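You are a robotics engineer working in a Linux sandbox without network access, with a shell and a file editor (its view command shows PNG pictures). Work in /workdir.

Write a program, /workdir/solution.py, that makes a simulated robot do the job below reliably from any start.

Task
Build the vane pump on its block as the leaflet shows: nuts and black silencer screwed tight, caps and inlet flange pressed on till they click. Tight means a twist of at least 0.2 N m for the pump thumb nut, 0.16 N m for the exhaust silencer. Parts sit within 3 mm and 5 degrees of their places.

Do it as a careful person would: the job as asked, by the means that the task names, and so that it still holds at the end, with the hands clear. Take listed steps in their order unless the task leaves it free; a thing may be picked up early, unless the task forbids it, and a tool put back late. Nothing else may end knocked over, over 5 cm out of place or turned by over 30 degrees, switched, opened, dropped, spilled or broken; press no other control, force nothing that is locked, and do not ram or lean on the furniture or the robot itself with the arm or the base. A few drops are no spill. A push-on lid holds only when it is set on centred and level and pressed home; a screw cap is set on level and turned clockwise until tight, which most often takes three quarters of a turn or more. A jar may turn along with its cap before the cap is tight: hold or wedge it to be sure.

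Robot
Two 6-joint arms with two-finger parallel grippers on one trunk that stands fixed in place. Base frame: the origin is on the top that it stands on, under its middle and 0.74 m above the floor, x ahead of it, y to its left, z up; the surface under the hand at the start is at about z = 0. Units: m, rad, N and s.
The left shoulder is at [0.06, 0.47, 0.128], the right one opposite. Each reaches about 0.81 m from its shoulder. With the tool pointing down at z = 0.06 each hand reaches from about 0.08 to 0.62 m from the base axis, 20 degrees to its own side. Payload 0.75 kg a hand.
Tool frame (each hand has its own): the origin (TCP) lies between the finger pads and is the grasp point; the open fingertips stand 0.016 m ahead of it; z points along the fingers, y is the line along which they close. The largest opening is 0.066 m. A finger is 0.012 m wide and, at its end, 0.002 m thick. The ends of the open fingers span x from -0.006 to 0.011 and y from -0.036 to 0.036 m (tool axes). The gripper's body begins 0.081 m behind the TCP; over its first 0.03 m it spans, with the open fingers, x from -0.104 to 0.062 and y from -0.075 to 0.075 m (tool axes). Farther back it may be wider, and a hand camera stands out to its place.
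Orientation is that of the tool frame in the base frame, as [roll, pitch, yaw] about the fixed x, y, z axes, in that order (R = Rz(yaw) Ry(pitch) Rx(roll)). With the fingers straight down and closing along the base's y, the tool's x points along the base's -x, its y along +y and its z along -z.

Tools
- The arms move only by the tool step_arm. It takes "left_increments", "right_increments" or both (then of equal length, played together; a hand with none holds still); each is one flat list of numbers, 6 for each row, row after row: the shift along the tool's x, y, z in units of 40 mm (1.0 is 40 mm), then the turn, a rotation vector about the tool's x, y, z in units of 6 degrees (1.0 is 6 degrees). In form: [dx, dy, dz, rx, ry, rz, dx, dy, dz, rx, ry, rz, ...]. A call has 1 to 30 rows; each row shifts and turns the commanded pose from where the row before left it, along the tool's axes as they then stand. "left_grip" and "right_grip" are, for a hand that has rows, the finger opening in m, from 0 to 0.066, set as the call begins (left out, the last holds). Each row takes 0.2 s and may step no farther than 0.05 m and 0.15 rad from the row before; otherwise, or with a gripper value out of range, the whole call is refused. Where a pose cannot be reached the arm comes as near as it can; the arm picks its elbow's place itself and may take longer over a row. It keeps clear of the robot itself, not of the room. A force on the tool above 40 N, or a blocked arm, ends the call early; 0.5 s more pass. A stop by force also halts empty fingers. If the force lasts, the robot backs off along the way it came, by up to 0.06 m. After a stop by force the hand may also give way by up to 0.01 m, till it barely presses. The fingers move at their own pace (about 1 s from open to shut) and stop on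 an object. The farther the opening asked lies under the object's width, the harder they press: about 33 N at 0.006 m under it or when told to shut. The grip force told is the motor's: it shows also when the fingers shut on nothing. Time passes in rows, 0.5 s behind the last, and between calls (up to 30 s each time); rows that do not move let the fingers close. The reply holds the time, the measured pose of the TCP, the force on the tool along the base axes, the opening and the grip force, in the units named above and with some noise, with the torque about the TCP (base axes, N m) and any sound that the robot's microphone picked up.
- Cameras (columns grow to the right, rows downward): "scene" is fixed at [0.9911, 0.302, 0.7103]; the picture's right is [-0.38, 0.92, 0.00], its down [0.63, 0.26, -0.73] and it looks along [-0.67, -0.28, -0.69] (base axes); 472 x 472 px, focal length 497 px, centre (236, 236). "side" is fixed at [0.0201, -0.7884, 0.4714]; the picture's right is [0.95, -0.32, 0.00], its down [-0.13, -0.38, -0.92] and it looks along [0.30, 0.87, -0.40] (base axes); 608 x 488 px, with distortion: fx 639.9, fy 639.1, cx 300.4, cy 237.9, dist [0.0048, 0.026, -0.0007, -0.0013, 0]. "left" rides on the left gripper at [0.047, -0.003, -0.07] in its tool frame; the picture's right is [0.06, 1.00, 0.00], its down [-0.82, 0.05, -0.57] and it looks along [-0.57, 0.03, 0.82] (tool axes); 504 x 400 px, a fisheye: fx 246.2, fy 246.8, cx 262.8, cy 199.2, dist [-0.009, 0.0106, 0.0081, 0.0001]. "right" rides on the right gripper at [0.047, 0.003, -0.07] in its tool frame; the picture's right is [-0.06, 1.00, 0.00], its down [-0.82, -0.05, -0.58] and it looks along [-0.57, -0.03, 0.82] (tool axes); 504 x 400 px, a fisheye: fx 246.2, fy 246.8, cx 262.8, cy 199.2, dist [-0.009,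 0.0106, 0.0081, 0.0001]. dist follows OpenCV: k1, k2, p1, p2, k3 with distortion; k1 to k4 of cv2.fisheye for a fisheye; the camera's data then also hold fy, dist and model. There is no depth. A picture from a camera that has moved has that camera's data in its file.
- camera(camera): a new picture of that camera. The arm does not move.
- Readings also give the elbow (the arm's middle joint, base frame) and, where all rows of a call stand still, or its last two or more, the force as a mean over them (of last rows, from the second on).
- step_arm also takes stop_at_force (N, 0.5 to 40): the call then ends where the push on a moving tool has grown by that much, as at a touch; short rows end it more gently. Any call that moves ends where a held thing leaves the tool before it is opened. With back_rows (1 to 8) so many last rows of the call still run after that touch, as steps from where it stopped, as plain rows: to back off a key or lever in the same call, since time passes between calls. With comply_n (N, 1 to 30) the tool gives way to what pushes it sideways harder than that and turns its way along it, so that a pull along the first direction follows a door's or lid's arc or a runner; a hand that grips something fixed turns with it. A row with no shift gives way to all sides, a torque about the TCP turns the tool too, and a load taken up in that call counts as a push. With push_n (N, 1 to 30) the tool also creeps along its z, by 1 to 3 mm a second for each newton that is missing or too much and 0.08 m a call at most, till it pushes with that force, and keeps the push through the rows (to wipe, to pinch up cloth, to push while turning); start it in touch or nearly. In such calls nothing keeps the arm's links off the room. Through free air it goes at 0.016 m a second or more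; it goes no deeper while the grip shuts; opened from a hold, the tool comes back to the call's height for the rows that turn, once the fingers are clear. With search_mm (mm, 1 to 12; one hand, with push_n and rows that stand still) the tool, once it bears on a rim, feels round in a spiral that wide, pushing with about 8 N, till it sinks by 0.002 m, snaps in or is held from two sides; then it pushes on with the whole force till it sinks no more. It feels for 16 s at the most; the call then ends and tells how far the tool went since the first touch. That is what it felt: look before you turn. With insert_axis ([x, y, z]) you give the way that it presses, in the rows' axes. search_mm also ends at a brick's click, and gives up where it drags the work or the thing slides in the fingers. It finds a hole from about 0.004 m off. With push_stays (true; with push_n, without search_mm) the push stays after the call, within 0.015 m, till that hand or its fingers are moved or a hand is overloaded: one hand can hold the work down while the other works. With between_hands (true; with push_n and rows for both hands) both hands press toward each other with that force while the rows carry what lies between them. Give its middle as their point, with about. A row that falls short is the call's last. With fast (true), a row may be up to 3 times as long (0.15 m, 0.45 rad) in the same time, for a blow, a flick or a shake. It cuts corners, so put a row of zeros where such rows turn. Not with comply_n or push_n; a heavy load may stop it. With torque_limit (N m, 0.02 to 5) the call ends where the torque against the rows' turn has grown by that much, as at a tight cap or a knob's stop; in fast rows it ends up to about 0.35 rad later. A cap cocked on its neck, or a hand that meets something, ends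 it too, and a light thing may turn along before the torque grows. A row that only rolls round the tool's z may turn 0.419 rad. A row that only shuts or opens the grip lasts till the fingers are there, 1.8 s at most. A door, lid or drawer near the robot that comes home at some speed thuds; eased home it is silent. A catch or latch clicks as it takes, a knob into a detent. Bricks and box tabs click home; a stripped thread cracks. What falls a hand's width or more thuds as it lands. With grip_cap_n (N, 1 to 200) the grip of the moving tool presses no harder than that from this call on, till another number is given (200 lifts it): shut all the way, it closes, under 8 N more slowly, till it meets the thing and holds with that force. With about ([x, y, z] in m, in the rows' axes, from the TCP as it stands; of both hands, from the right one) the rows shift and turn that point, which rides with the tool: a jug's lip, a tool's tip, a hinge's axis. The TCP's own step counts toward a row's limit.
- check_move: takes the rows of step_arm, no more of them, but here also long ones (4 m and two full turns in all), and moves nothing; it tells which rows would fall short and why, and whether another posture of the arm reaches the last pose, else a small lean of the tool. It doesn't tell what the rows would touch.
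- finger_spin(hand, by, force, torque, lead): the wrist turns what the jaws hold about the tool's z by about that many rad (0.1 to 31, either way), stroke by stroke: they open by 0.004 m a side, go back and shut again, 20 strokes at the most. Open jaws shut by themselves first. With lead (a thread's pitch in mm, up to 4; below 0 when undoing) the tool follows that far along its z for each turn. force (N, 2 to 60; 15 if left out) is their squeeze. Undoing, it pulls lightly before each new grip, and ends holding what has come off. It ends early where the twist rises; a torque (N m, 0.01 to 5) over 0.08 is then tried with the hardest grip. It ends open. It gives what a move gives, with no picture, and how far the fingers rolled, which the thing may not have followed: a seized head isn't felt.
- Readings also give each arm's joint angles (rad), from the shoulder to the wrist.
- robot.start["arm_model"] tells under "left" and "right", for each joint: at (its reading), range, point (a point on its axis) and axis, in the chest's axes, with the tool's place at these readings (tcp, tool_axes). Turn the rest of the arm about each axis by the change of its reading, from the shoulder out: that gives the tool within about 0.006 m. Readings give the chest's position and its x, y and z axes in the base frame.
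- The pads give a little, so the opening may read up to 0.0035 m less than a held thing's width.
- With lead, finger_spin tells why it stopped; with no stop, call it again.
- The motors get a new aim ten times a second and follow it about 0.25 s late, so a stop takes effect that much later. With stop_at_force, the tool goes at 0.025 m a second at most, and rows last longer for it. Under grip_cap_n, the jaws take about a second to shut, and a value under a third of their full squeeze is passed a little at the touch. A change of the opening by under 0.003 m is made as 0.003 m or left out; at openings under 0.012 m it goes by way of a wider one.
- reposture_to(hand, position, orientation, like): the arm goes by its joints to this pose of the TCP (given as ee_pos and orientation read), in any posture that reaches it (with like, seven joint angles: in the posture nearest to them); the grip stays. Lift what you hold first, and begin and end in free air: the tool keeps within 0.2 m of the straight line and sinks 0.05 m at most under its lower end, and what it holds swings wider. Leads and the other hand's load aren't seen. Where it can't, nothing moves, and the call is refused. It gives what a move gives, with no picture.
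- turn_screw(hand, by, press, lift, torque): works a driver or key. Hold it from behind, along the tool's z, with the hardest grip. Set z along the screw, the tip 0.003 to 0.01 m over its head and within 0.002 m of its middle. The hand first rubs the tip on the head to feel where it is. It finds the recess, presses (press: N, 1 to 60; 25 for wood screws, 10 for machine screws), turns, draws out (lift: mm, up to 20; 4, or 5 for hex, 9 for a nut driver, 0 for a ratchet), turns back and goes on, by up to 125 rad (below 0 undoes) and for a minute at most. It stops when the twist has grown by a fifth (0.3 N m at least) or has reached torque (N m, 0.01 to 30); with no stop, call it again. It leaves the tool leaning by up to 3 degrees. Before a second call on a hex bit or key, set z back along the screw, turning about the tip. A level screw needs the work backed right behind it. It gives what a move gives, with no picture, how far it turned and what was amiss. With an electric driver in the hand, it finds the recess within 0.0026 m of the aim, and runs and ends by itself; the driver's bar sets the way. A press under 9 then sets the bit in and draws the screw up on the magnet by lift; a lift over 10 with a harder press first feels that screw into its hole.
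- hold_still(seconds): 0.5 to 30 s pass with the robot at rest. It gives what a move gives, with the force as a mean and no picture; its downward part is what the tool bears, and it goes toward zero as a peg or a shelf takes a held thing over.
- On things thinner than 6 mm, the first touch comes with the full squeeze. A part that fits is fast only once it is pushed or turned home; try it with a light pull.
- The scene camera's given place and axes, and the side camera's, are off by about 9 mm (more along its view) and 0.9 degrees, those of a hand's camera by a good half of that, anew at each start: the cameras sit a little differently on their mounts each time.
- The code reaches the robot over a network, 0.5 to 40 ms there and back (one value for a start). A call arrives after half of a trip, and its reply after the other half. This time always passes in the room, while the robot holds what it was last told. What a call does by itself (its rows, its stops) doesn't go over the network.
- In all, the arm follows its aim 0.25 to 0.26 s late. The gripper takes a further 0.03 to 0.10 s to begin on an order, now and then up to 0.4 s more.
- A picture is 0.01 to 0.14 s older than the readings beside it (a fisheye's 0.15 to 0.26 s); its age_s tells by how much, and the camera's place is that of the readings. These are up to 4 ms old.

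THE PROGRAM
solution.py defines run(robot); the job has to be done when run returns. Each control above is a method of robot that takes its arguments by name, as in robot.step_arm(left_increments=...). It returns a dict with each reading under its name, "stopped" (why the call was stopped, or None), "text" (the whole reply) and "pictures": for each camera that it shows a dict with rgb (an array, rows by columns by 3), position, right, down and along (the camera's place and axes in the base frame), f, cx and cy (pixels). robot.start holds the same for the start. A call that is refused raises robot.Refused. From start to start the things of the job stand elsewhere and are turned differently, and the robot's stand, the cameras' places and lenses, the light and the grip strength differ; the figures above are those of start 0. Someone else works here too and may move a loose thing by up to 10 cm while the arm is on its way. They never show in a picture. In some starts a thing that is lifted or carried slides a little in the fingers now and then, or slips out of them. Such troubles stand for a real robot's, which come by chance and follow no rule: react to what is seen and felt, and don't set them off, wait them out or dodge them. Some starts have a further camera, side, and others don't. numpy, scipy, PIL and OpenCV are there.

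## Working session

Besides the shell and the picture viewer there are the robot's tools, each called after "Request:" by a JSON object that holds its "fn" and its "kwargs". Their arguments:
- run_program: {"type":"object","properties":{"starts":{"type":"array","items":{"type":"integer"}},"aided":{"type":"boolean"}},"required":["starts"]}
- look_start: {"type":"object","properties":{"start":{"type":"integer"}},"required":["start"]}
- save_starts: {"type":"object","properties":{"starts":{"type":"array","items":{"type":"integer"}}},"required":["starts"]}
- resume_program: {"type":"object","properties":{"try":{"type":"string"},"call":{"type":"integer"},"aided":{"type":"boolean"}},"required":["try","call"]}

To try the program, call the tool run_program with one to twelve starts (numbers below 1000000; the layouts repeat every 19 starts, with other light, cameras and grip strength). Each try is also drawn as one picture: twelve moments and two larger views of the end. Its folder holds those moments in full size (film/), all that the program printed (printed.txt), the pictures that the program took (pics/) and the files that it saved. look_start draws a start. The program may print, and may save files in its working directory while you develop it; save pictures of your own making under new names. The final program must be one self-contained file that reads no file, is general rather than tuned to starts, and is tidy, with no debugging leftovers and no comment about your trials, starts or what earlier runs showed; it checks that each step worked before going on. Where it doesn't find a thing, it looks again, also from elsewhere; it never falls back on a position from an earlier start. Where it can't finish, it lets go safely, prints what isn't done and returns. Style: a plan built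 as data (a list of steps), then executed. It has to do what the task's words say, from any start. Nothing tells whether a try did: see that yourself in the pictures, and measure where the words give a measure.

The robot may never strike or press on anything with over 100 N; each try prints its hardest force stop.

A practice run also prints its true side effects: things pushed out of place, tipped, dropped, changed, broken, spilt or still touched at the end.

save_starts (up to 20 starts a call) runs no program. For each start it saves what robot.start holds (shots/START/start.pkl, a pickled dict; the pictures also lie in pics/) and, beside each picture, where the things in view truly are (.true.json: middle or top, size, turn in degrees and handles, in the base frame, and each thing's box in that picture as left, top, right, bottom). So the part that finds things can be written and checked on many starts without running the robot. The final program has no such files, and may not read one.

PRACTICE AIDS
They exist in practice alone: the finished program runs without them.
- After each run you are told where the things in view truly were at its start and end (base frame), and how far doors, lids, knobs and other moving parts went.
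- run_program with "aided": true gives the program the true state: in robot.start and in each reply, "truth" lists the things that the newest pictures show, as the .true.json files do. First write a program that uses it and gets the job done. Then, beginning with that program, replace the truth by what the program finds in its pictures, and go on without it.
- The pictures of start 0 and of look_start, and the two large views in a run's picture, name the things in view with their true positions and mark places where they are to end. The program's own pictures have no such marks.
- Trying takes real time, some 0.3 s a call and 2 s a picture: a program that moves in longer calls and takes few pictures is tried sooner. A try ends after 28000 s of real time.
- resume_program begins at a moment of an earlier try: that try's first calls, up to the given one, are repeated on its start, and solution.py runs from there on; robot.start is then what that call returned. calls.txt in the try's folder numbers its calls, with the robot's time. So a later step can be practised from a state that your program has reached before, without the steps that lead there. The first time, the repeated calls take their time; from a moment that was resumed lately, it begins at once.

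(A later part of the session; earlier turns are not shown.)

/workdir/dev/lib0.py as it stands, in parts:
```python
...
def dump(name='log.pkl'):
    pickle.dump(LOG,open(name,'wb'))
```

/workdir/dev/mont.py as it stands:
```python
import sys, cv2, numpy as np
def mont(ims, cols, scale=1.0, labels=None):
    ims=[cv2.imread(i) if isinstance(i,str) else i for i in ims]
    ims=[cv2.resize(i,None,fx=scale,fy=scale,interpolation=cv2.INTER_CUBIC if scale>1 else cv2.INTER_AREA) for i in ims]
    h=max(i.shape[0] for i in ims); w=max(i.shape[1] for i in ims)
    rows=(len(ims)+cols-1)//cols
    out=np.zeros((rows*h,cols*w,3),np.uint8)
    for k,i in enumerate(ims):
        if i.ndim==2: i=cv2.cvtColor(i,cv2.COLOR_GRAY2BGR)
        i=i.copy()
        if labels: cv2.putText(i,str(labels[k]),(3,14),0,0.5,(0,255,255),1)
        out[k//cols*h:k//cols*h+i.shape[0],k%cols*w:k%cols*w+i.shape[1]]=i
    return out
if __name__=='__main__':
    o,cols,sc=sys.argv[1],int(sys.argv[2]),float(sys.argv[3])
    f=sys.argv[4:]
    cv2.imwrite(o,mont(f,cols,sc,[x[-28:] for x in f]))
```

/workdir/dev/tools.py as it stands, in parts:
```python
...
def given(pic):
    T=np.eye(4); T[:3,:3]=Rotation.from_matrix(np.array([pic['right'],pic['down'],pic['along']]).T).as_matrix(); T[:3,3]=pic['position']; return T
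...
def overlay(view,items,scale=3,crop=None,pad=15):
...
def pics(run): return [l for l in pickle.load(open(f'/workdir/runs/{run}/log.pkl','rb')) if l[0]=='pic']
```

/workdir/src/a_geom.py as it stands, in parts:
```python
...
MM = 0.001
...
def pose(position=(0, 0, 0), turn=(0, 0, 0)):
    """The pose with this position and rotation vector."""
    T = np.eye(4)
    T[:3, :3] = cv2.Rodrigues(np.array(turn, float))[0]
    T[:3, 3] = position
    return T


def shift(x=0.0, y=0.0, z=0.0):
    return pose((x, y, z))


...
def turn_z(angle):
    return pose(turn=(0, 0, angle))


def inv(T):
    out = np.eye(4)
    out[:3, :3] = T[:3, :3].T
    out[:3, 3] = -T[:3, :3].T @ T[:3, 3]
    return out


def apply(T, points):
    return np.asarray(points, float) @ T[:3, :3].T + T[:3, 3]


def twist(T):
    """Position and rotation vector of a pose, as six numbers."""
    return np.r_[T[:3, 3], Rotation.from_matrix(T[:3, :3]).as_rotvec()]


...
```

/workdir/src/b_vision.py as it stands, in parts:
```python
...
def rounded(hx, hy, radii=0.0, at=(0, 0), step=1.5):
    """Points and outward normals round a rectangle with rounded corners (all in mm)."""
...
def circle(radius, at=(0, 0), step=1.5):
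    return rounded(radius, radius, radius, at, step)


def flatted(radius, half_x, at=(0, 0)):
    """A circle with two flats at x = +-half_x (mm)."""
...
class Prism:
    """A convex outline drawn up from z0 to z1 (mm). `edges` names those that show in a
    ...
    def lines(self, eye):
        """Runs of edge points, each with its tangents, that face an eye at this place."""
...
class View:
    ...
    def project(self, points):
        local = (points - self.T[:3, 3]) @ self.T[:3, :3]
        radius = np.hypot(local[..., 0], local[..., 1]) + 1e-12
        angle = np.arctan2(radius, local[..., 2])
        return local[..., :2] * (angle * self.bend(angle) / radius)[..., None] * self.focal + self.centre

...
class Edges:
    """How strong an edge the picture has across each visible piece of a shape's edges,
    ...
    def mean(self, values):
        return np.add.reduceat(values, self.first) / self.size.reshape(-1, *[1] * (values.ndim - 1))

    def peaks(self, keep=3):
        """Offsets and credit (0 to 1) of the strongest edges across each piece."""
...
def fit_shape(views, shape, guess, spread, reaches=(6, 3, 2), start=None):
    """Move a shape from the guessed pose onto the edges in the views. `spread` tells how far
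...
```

View /workdir/v/a.png

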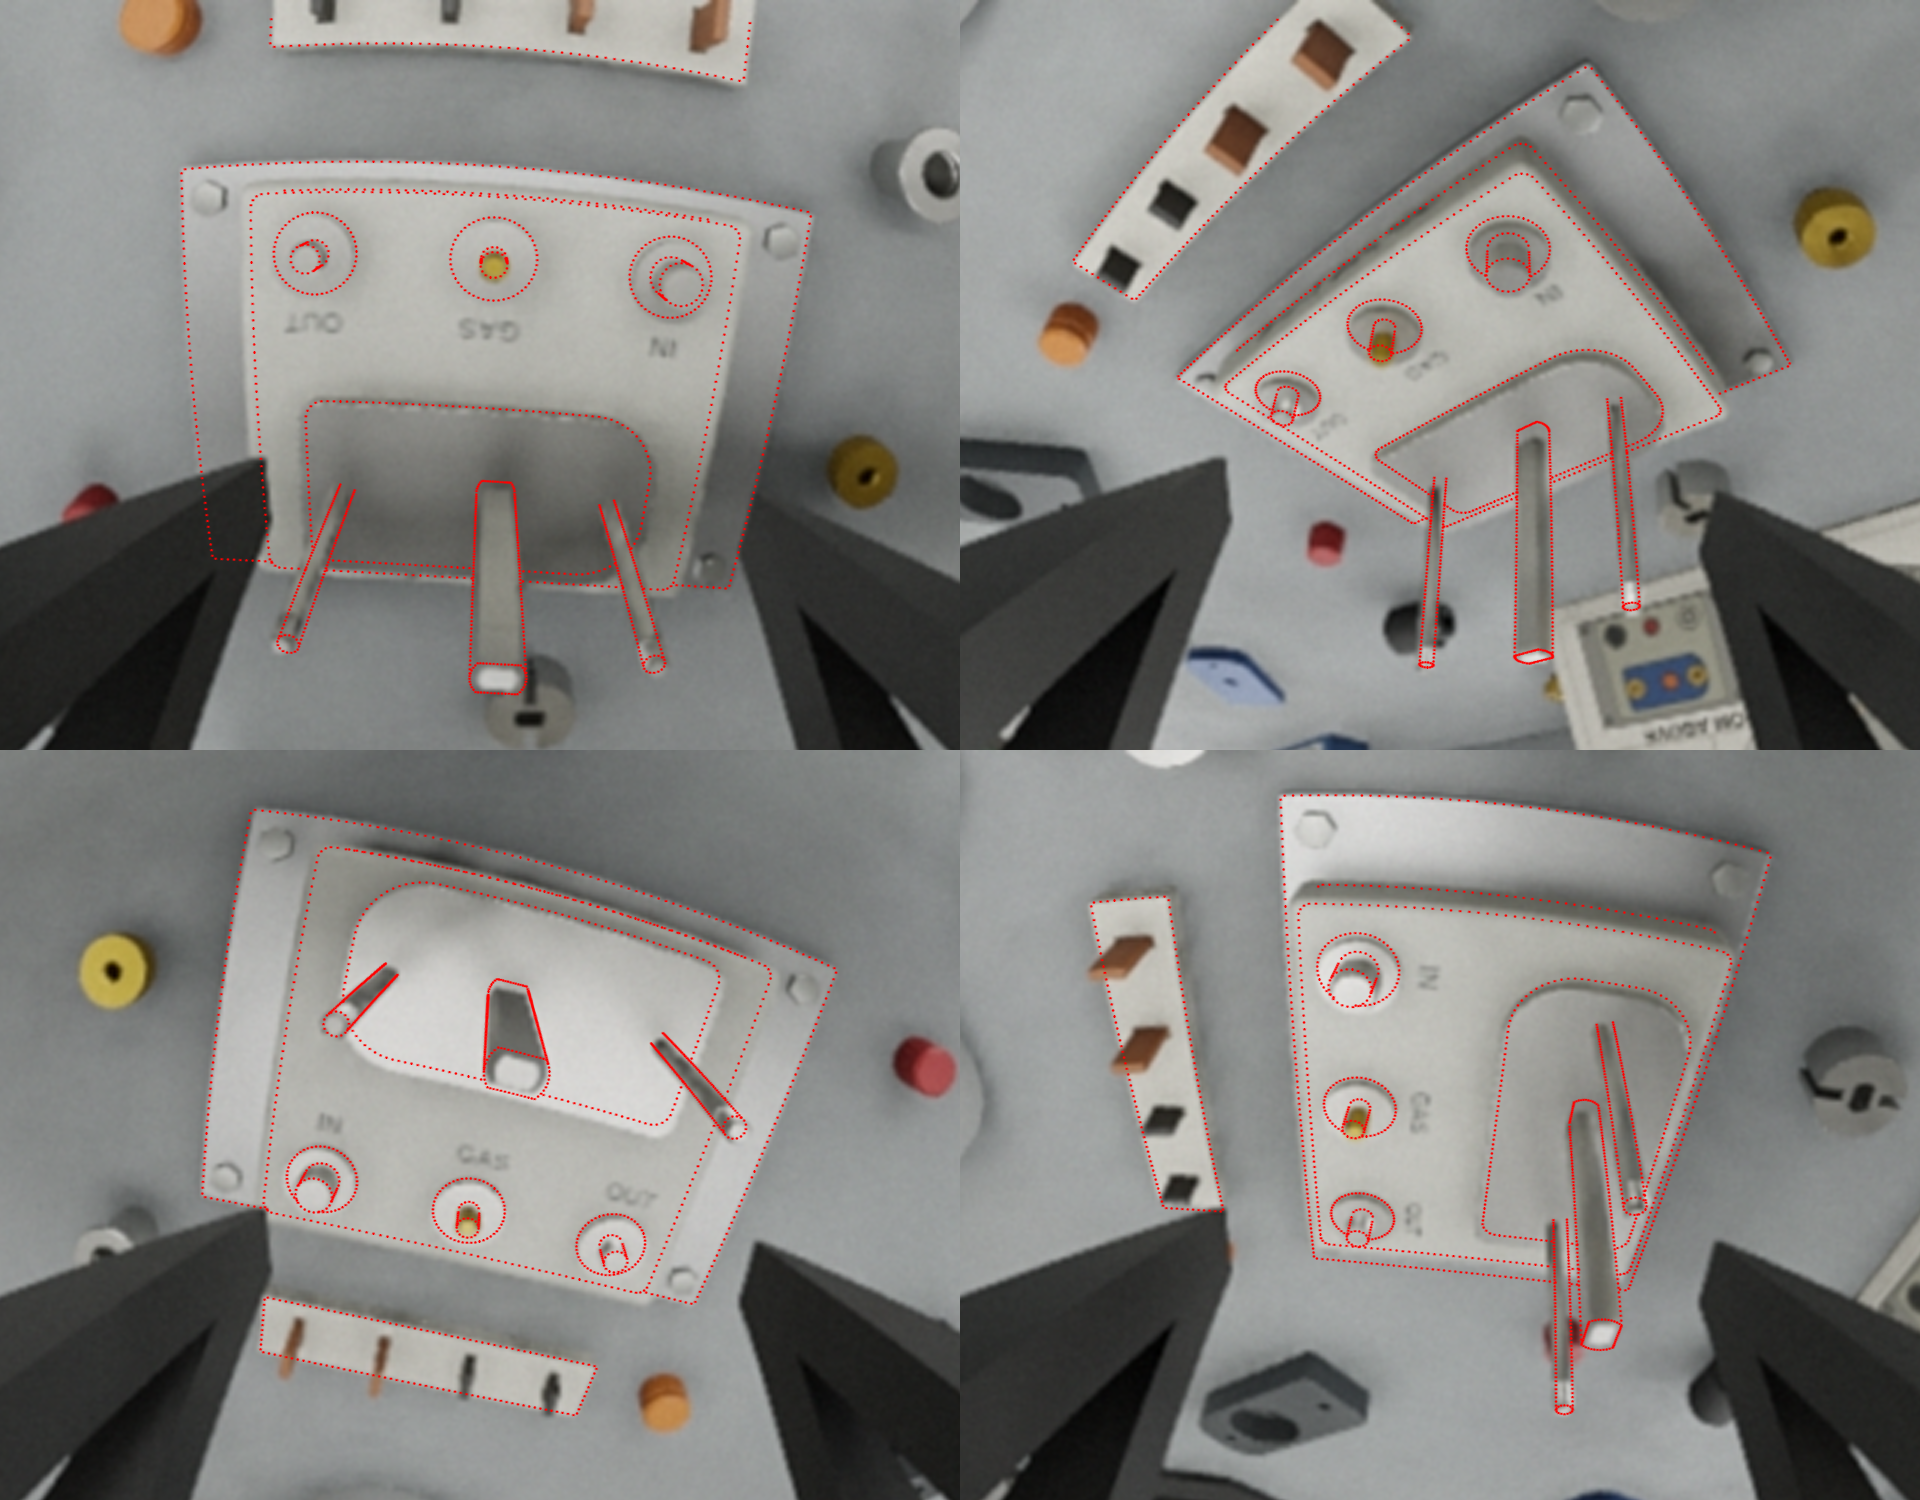

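```bash
cd /workdir; cat >> dev/tools.py <<'E'
class DView(View):
    "offline view: fingers masked by darkness"
    def __init__(s,pic,T):
        super().__init__(pic,T)
        d=(cv2.GaussianBlur(s.rgb.max(2),(0,0),1)<0.45*np.percentile(s.rgb.max(2),70)).astype(np.uint8)
        d=cv2.morphologyEx(d,cv2.MORPH_OPEN,np.ones((5,5),np.uint8))
        n,lab,st,_=cv2.connectedComponentsWithStats(d)
        big=np.isin(lab,[i for i in range(1,n) if st[i,4]>7000]).astype(np.uint8)
        s.mask=cv2.dilate(big,np.ones((11,11),np.uint8))
    def sees(s,pts,margin=1.5*MM):
        ok=super().sees(pts,margin); uv=s.project(pts[ok]).astype(int); ok[ok]=s.mask[uv[:,1],uv[:,0]]==0
        return ok
def bundle(make,d,keys,views,Ts,spread,reaches=(4,3,2,2,2),dprior=3.0,guess=None):
    d=dict(d); Ts=list(Ts); nk=len(keys); guess=guess or list(Ts)
    for reach in reaches:
        shape=make(d); alts=[make({**d,k:d[k]+1e-4}) for k in keys]
        data=[]
        for v,T in zip(views,Ts):
            e=Edges(v,shape,T,reach+1); eye=apply(inv(T),v.T[:3,3])
            if not e.count: data.append(None); continue
            cols=[]
            for a in alts:
                pts=np.concatenate([r[0] for pr in a for r in pr.lines(eye)])
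                n0=sum(len(r[0]) for pr in shape for r in pr.lines(eye)) if not cols else n0
                if len(pts)!=n0: cols.append(np.zeros(len(e.index))); continue
                cols.append(np.clip(((v.project(apply(T,pts[e.index]))-e.pixels)*e.normals).sum(1)/1e-4,-20,20))
            data.append((np.c_[e.mean(np.array(cols).T),e.rates],e.weight,*e.peaks()))
        x=np.zeros(nk+6*len(views))
        for width in np.geomspace(0.6*reach,max(0.2*reach,0.5),8):
            H=np.diag(np.r_[np.full(nk,dprior**-2.),np.tile(np.array(spread)**-2.,len(views))]); b=np.zeros(len(x)); rs=[]
            for i,D in enumerate(data):
                if D is None: continue
                J,w,place,credit=D; ix=np.r_[:nk,nk+6*i:nk+6*i+6]
                b[ix[nk:]]-=twist(inv(guess[i])@Ts[i])*np.array(spread)**-2.
                r=place-(J@x[ix])[:,None]; m=credit*np.exp(-0.5*(r/width)**2)
                bel=w[:,None]*m*credit/(m.sum(1,keepdims=True)+0.1)/(0.4+width)**2
                H[np.ix_(ix,ix)]+=(J.T*bel.sum(1))@J; b[ix]+=J.T@(bel*place).sum(1); rs.append((m.max(1)*w).sum()/w.sum())
            x=np.linalg.solve(H,b)
        for k,dx in zip(keys,x): d[k]+=dx
        Ts=[T@pose(x[nk+6*i:][:3],x[nk+6*i+3:][:3]) for i,T in enumerate(Ts)]
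    sd=np.sqrt(np.diag(np.linalg.inv(H)))[:nk]
    print(' '.join(f'{k}={d[k]:.2f}({s:.2f})' for k,s in zip(keys,sd))); print('scores',np.round(rs,2))
    return d,Ts
def multistart(v,shape,T0,spread,n=12,rng=np.random.default_rng(0),reaches=(10,6,3,2)):
    fs=[]
    for k in range(n):
        w=rng.normal(size=6)*np.array(spread)*0.6*(k>0)
        fs.append(fit_shape([v],shape,T0,spread,reaches,start=T0@pose(w[:3],w[3:])))
    return max(fs,key=lambda f:f.support)
E
cat > dev/blk.py <<'E'
for f in ('src/a_geom.py','src/b_vision.py','dev/tools.py'): exec(open('/workdir/'+f).read())
D0=dict(bhx=71,bhy=99,bz=4,hx=65,hy=73,hz=22,hbx=65,hby=73,px=29,phx=28,phy=54,pz=26,py=0,sy=41,sr=2.1,sz=107,tr=2.6,tz=96,shy=5.7,shr=5.6,shf=3.6,shz=112,qx=-44,qy=50,qr=12,qz=26,inr=6,inz=37,gr=3.5,gz=37,outr=4,outz=36,rx=-121,rhx=14,rhy=69,rz=9,R1=20,R2=6,vx=-121,vt=2,vw=6.5,lift=0,sx=29,shx=29,ir2=4.5,bx=63,by=85,bolz=8)
def block(d):
    g=type('D',(),d)
    S=[Prism(rounded(g.bhx,g.bhy,0,step=2.5),0,g.bz,'t'),Prism(rounded(g.hx,g.hy,4,step=2.5),g.bz,g.hz,'t'),Prism(rounded(g.hbx,g.hby,4,step=2.5),g.bz,g.bz+1,'b'),
       Prism(rounded(g.phx,g.phy,[g.R1,g.R1,g.R2,g.R2],(g.px,g.py),step=2),g.hz,g.pz,'t')]
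    for s in (1,-1): S+=[Prism(circle(g.sr,(g.sx,g.py+s*g.sy)),g.pz,g.tz,'s'),Prism(circle(g.tr,(g.sx,g.py+s*g.sy)),g.tz,g.sz,'ts')]
    S.append(Prism(flatted(g.shr,g.shf,(g.shx,g.shy)),g.pz,g.shz,'tbs'))
    for y,r,z in ((g.qy,g.inr,g.inz),(0,g.gr,g.gz),(-g.qy,g.outr,g.outz)):
        S+=[Prism(circle(g.qr,(g.qx,y)),g.hz,g.qz,'t'),Prism(circle(r,(g.qx,y)),g.qz,z,'tbs')]
    S.append(Prism(rounded(g.rhx,g.rhy,0,(g.rx,0),step=2.5),0,g.rz,'t'))
    for y,z in ((54,33),(18,33),(-18,23),(-54,23)): S.append(Prism(rounded(g.vw,g.vt,0,(g.vx,y)),g.rz,z,'ts'))
    return S
E
cat > dev/b2.py <<'E'
exec(open('/workdir/dev/blk.py').read())
import time
V=[];Ts=[];meta=[]
for run,c in (('005_start5',(0.263,0.0)),('004_start0',(0.361,0.05))):
    P=pics(run)
    for i,l in enumerate(P):
        if not (l[2].startswith('block') or l[2]=='tri') or (run[2]=='4' and i>7): continue
        v=DView(l[3],given(l[3])); t=time.time()
        f=multistart(v,block(D0),shift(*c,0),[.01,.01,.006,.03,.03,.02],n=10)
        print(run,i,l[1],l[2],round(f.score,2),twist(inv(shift(*c,0))@f.T)*[1000,1000,1000,57,57,57],round(time.time()-t,1))
        V.append(v);Ts.append(f.T);meta.append((run,i))
pickle.dump((Ts,meta),open('dev/b2.pkl','wb'))
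E
time python3 dev/b2.py
```

```text
005_start5 0 left block 0 0 0.49 [ 4.76   7.383  2.612  1.464 -2.468 -1.112] 0.5
005_start5 1 left block 0 -17 0.51 [ 4.152  8.24   0.978  1.342 -2.179 -1.228] 0.5
005_start5 2 left block -45 10 0.53 [ 6.973  5.262  1.955  1.361 -2.192 -1.116] 0.5
005_start5 3 left block -45 30 0.53 [ 7.449  5.01   4.841  1.388 -3.117 -0.999] 0.6
005_start5 4 left block -90 20 0.45 [ 5.346  3.632 -0.417  1.891 -1.932 -1.265] 0.6
005_start5 5 left block -90 0 0.51 [ 6.012  2.525 -0.011  0.455 -2.357 -0.926] 0.6
005_start5 6 left block -135 0 0.51 [ 3.724  0.58  -0.13   0.584 -1.505 -0.817] 0.5
005_start5 7 left block -170 0 0.51 [ 1.469  0.988  0.637  0.793 -1.645 -0.961] 0.6
005_start5 8 left block 45 0 0.54 [ 1.955  7.595  2.25   1.383 -1.734 -0.978] 0.5
005_start5 9 left block 90 -17 0.56 [-1.327  5.838 -0.121  1.176 -1.586 -1.255] 0.6
005_start5 10 left block 0 20 0.53 [ 5.43   6.743  6.13   1.624 -2.689 -0.772] 0.5
005_start5 11 left tri 0.55 [ 6.891  4.707  0.9    1.21  -2.284 -1.118] 0.5
005_start5 12 left tri 0.55 [ 6.124  4.562  0.438  1.048 -2.233 -1.09 ] 0.5
005_start5 13 left tri 0.56 [ 6.021  4.305  1.097  1.204 -2.333 -1.07 ] 0.5
005_start5 14 left tri 0.54 [ 6.206  4.372  1.18   1.222 -2.267 -1.098] 0.5
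005_start5 15 left tri 0.54 [ 7.695  4.648  1.43   1.275 -2.471 -1.117] 0.5
005_start5 16 left tri 0.56 [ 7.329  4.874  1.112  1.183 -2.314 -1.139] 0.5
005_start5 17 left tri 0.54 [ 7.083  4.874  1.085  1.11  -2.339 -1.121] 0.5
005_start5 18 left tri 0.53 [ 7.022  4.722  0.778  1.183 -2.125 -1.073] 0.5
005_start5 19 left tri 0.51 [ 6.381  4.663 -0.582  0.739 -2.281 -1.014] 0.5
005_start5 20 left tri 0.5 [ 6.732  5.232  0.153  1.082 -2.212 -1.089] 0.5
005_start5 21 left tri 0.49 [ 6.331  4.891  0.171  1.163 -2.203 -1.109] 0.5
005_start5 22 left tri 0.49 [ 5.193  5.552 -0.606  1.051 -2.031 -1.011] 0.5
005_start5 23 left tri 0.53 [ 6.402  4.321  1.426  1.189 -2.191 -1.11 ] 0.5
005_start5 24 left tri 0.54 [ 5.588  4.917  1.919  1.179 -2.166 -0.758] 0.5
005_start5 25 left tri 0.55 [ 6.578  4.397  0.966  1.138 -2.286 -1.078] 0.5
005_start5 26 left tri 0.55 [ 6.779  4.456  1.09   1.113 -2.317 -1.14 ] 0.5
005_start5 27 left tri 0.55 [ 6.316  4.293  0.912  1.171 -2.336 -1.065] 0.6
005_start5 28 right block 0 0 0.47 [ 6.621 -4.895  6.589 -2.205 -4.062 -0.514] 0.5
005_start5 29 right block 0 -17 0.51 [ 5.73  -6.93   3.098 -2.871 -3.96  -0.716] 0.6
005_start5 30 right block -45 10 0.46 [ 6.951 -5.282  7.567 -2.104 -4.744 -0.016] 0.6
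005_start5 31 right block -45 30 0.46 [ 3.534 -1.045 12.02  -0.771 -3.735  0.559] 0.6
005_start5 32 right block -90 20 0.43 [  8.374 -11.021   1.268  -2.53   -4.173  -0.166] 0.5
005_start5 33 right block -90 0 0.47 [ 9.854 -6.16   3.154 -1.955 -4.421 -0.336] 0.5
005_start5 34 right block -135 0 0.47 [12.282 -5.208  3.406 -1.796 -4.245 -0.719] 0.5
005_start5 35 right block -170 0 0.5 [13.868 -3.042  6.231 -1.634 -4.971 -0.769] 0.5
005_start5 36 right block 45 0 0.52 [ 6.705 -2.44   6.573 -1.996 -3.959 -0.838] 0.5
005_start5 37 right block 90 -17 0.52 [ 5.504 -2.569  3.883 -1.6   -3.592  0.144] 0.5
005_start5 38 right block 0 20 0.5 [ 6.282  1.115 15.422 -0.465 -4.526 -0.238] 0.5
004_start0 0 left block 0 0 0.52 [-5.156 10.391 11.608  0.811 -0.195  3.507] 0.5
004_start0 1 left block -45 10 0.55 [-3.178 15.747  7.6    0.401  0.421  3.793] 0.5
004_start0 2 left block -45 30 0.57 [-2.196 19.63   2.345  0.415  0.474  3.529] 0.5
004_start0 3 left block -90 20 0.51 [-0.691 13.354  4.762 -0.091  2.327  3.254] 0.5
004_start0 4 left block -90 0 0.51 [ 1.332 13.039  7.953  0.325  0.726  3.91 ] 0.5
004_start0 5 left block -135 0 0.53 [ 5.105 10.944 11.123  1.014  0.496  3.778] 0.5
004_start0 6 left block -135 -17 0.49 [4.026 9.459 9.832 0.406 0.408 3.811] 0.5
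004_start0 7 left block -170 0 0.55 [ 6.462  6.375 11.527  0.957  0.285  3.727] 0.5
real	0m26.189s
user	0m26.230s
sys	0m0.192s
```

```bash
cd /workdir; cat > dev/b3.py <<'E'
exec(open('/workdir/dev/blk.py').read())
Ts,meta=pickle.load(open('dev/b2.pkl','rb'))
PP={r:pics(r) for r in set(m[0] for m in meta)}
V=[DView(PP[r][i][3],given(PP[r][i][3])) for r,i in meta]
sel=[k for k,(r,i) in enumerate(meta) if PP[r][i][2]!='tri' or i==11]
keys=[k for k in D0 if k not in ('bz','tz','vt','vw','lift','ir2','bx','by','bolz')]
sp=[.02]*3+[.1]*3
d,T2=bundle(block,D0,keys,[V[k] for k in sel],[Ts[k] for k in sel],sp,reaches=(4,4,3,3,2,2))
Ts=[multistart(v,block(d),T,[.004]*3+[.02]*3,n=6,reaches=(5,3,2,2)).T for v,T in zip(V,Ts)]
d,T2=bundle(block,d,keys,[V[k] for k in sel],[Ts[k] for k in sel],sp,reaches=(3,3,2,2,2))
pickle.dump((Ts,meta,d),open('dev/b3.pkl','wb'))
cv2.imwrite('v/a.png',mont([overlay(V[sel[k]],[(block(d),T2[k])],scale=3,crop=(100,0,420,250)) for k in (3,7,-4,-7)],2))
E
time python3 dev/b3.py
```

```text
bhx=71.19(0.10) bhy=101.39(0.13) hx=65.36(0.09) hy=74.23(0.10) hz=24.41(0.14) hbx=63.84(3.00) hby=73.07(3.00) px=29.28(0.07) phx=28.87(0.06) phy=55.21(0.11) pz=32.04(0.18) py=-0.10(0.06) sy=42.28(0.07) sr=2.86(0.04) sz=111.88(0.22) tr=2.59(0.04) shy=6.04(0.07) shr=5.80(0.04) shf=3.66(0.05) shz=117.76(0.22) qx=-43.27(0.08) qy=51.40(0.08) qr=12.08(0.03) qz=31.10(0.14) inr=6.26(0.06) inz=41.50(0.25) gr=3.39(0.07) gz=40.52(0.35) outr=3.93(0.09) outz=37.48(0.40) rx=-121.80(0.15) rhx=14.38(0.05) rhy=70.56(0.14) rz=9.00(3.00) R1=20.58(0.33) R2=7.25(0.61) vx=-121.61(0.17) sx=29.56(0.09) shx=29.46(0.10)
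scores [0.55 0.65 0.6  0.67 0.59 0.64 0.65 0.67 0.64 0.66 0.61 0.64 0.56 0.65 0.53 0.55 0.52 0.58 0.62 0.66 0.6  0.64 0.59 0.59 0.64 0.69 0.66 0.65 0.71 0.7  0.74]
bhx=71.19(0.10) bhy=101.40(0.13) hx=65.39(0.09) hy=74.23(0.10) hz=24.42(0.14) hbx=63.84(3.00) hby=73.07(3.00) px=29.30(0.07) phx=28.87(0.06) phy=55.22(0.11) pz=32.05(0.18) py=-0.10(0.06) sy=42.28(0.07) sr=2.86(0.04) sz=111.84(0.22) tr=2.59(0.04) shy=5.94(0.07) shr=5.87(0.04) shf=3.69(0.05) shz=117.59(0.22) qx=-43.27(0.08) qy=51.39(0.08) qr=12.09(0.03) qz=31.11(0.14) inr=6.24(0.06) inz=41.49(0.25) gr=3.35(0.07) gz=40.75(0.35) outr=3.75(0.09) outz=37.15(0.39) rx=-121.81(0.15) rhx=14.38(0.05) rhy=70.57(0.14) rz=9.00(3.00) R1=20.56(0.33) R2=7.34(0.61) vx=-121.63(0.17) sx=29.55(0.09) shx=29.52(0.10)
scores [0.56 0.66 0.6  0.66 0.59 0.65 0.66 0.67 0.64 0.65 0.61 0.64 0.56 0.65 0.54 0.55 0.53 0.57 0.62 0.65 0.61 0.64 0.59 0.61 0.64 0.69 0.66 0.66 0.72 0.71 0.74]
real	0m41.972s
user	0m42.217s
sys	0m0.188s
```

View /workdir/v/a.png

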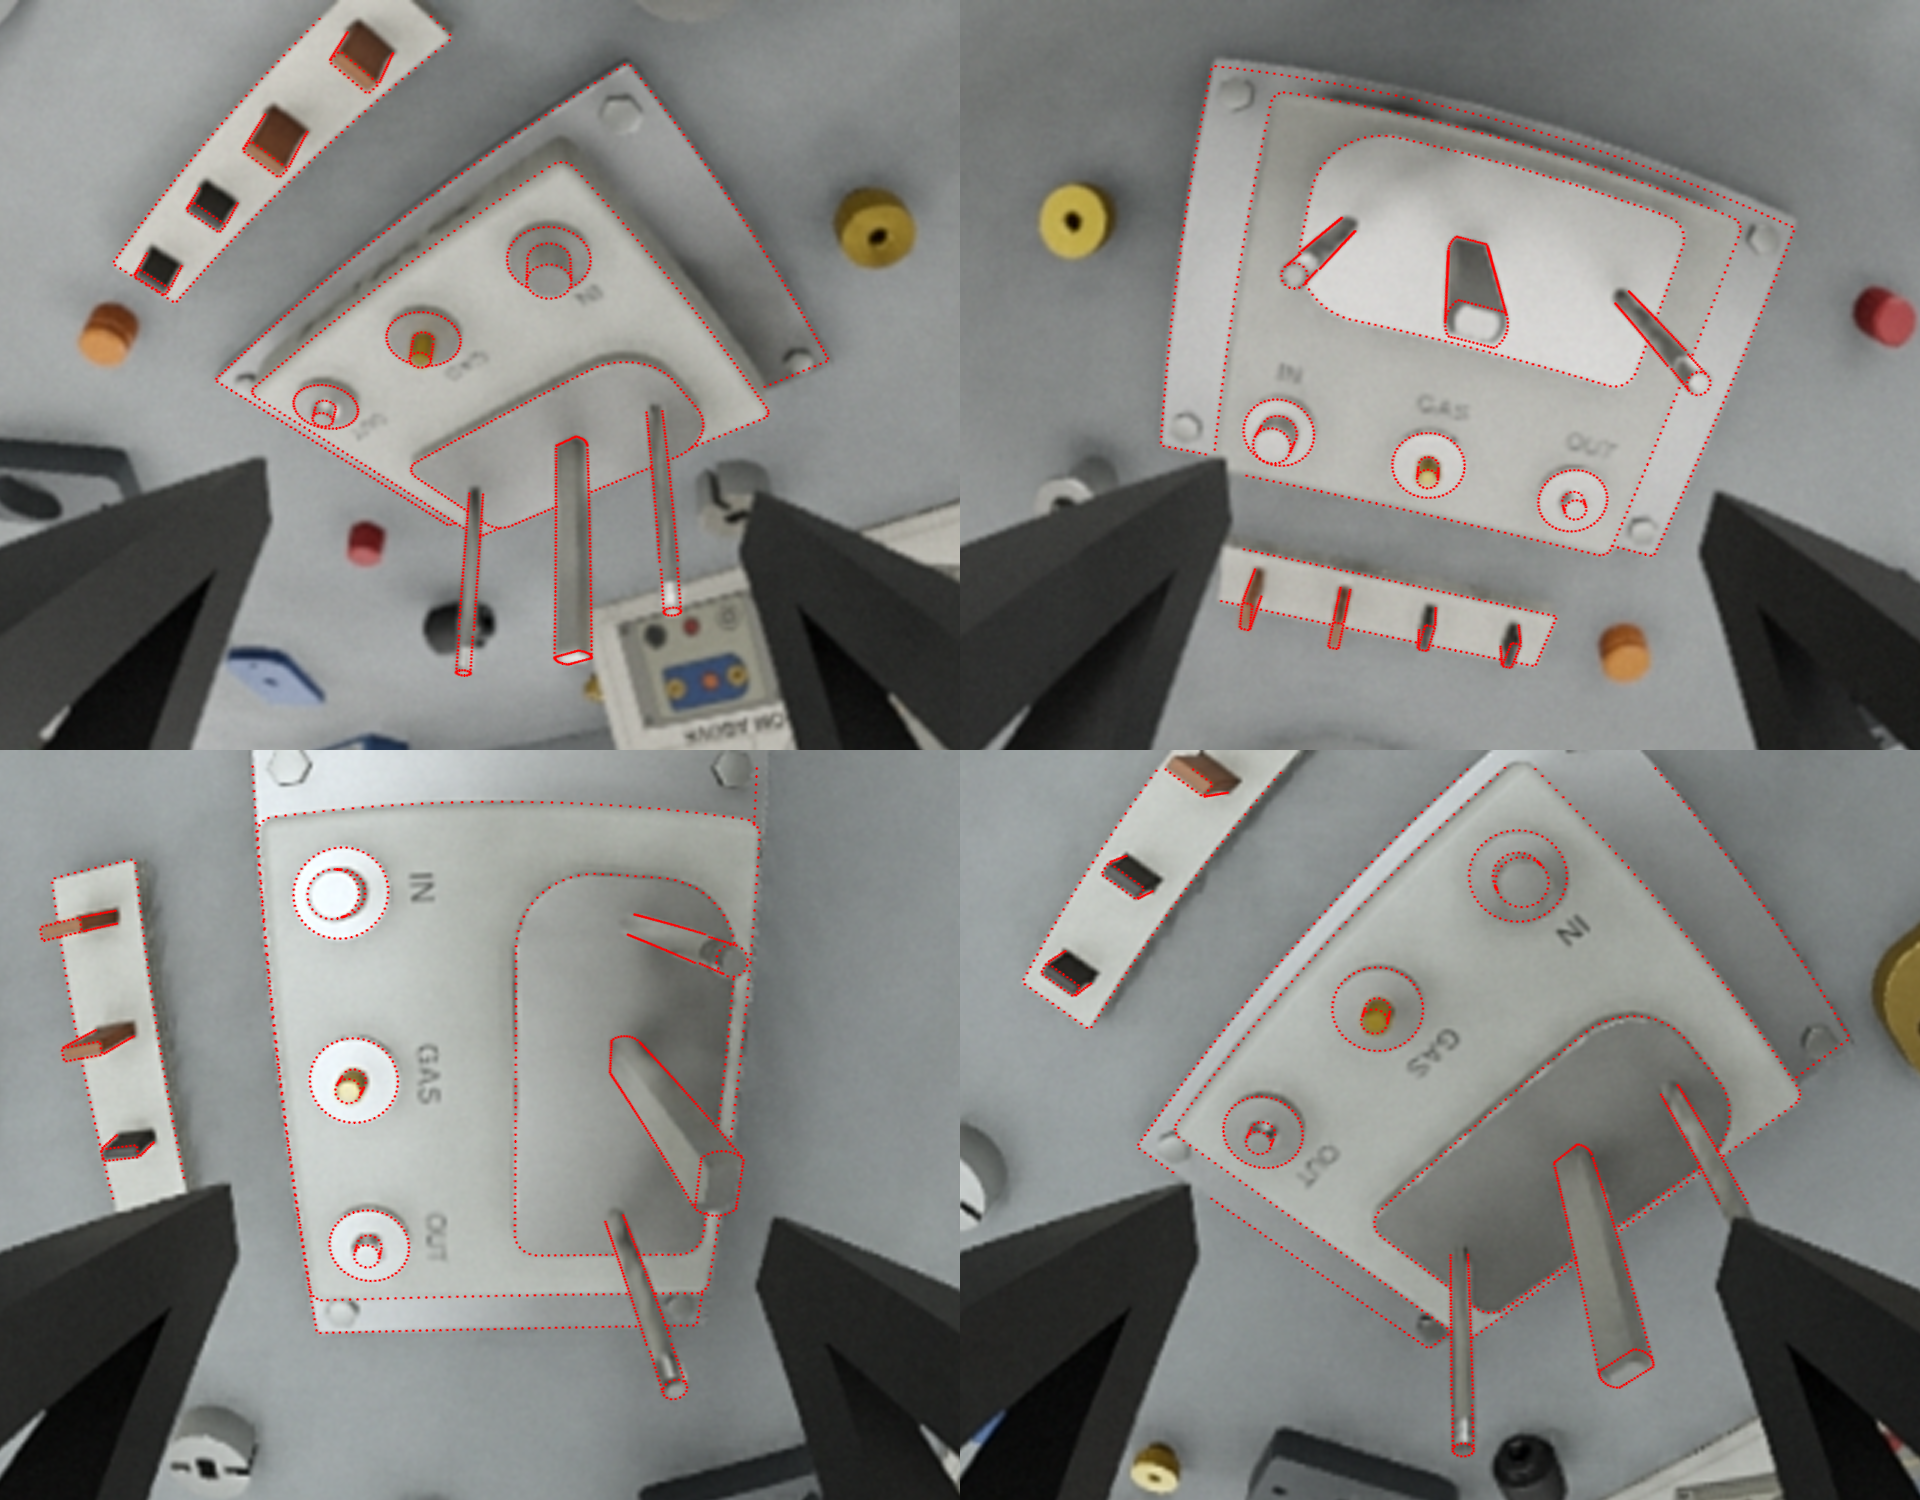

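```bash
cd /workdir; cat > dev/p1.py <<'E'
exec(open('/workdir/dev/blk.py').read())
from scipy.optimize import least_squares
A=pics('004_start0'); B=pics('005_start5')
# part frame: origin at the bottom centre, +y towards the round end
def plate(d):
    g=type('D',(),d)
    return [Prism(rounded(28,54,[g.R1,g.R1,g.R2,g.R2]),0,g.h,'tbs'),Prism(circle(g.hr,(0,g.y1)),0,g.h,'th'),Prism(circle(g.hr,(0,g.y2)),0,g.h,'th'),Prism(circle(g.cr,(g.cx,g.cy)),0,g.h,'th')]
def run(make,d,keys,L,c,yaw,sp=[.012,.012,.008,.05,.05,.06],n=40):
    V=[DView(l[3],given(l[3])) for l in L]
    Ts=[multistart(v,make(d),shift(*c,0)@turn_z(yaw*DEG),sp,n=n,reaches=(16,10,6,3,2)).T for v in V]
    d,Ts=bundle(make,d,keys,V,Ts,[.02]*3+[.1]*3,reaches=(6,4,3,3,2,2))
    return [overlay(v,[(make(d),T)],scale=3,crop='auto') for v,T in zip(V,Ts)]
if __name__=='__main__':
    ims=[]
    k=['R1','R2','hr','y1','y2','cr','cx','cy']
    ims+=run(plate,dict(R1=20.1,R2=5.1,hr=3.3,y1=42,y2=-42,cr=6.5,cx=0,cy=6,h=12),k,A[21:23],(0.288,-0.252),28+90)
    ims+=run(plate,dict(R1=20.1,R2=5.1,hr=3.3,y1=42,y2=-42,cr=6.5,cx=0,cy=6,h=10),k,B[39:41],(0.383,0.378),-37+90)
    ims+=run(plate,dict(R1=20.1,R2=5.1,hr=3.3,y1=42,y2=-42,cr=21,cx=0,cy=9,h=30),k,B[43:45],(0.082,0.266),26+90)
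    ims+=run(plate,dict(R1=20.1,R2=5.1,hr=3.3,y1=42,y2=-42,cr=21,cx=0,cy=9,h=20),k,B[53:55],(0.159,-0.24),39+90)
    cv2.imwrite('v/a.png',mont(ims,3))
E
time python3 dev/p1.py
```

```text
R1=20.07(0.49) R2=6.39(1.11) hr=3.45(0.15) y1=42.11(0.35) y2=-42.06(0.44) cr=6.88(0.16) cx=-0.01(0.25) cy=6.02(0.35)
scores [0.78 0.85]
R1=20.13(0.57) R2=5.69(1.28) hr=3.37(0.16) y1=42.13(0.37) y2=-42.36(0.44) cr=6.70(0.16) cx=-0.01(0.27) cy=5.71(0.38)
scores [0.89 0.8 ]
R1=19.67(0.77) R2=4.78(0.84) hr=3.37(0.17) y1=41.97(0.41) y2=-42.43(0.42) cr=22.47(0.11) cx=0.05(0.17) cy=8.69(0.28)
scores [0.77 0.77]
R1=20.06(0.53) R2=6.92(1.18) hr=3.29(0.15) y1=41.99(0.36) y2=-42.10(0.45) cr=22.36(0.11) cx=-0.20(0.15) cy=9.02(0.29)
scores [0.79 0.71]
real	0m4.371s
user	0m4.458s
sys	0m0.112s
```

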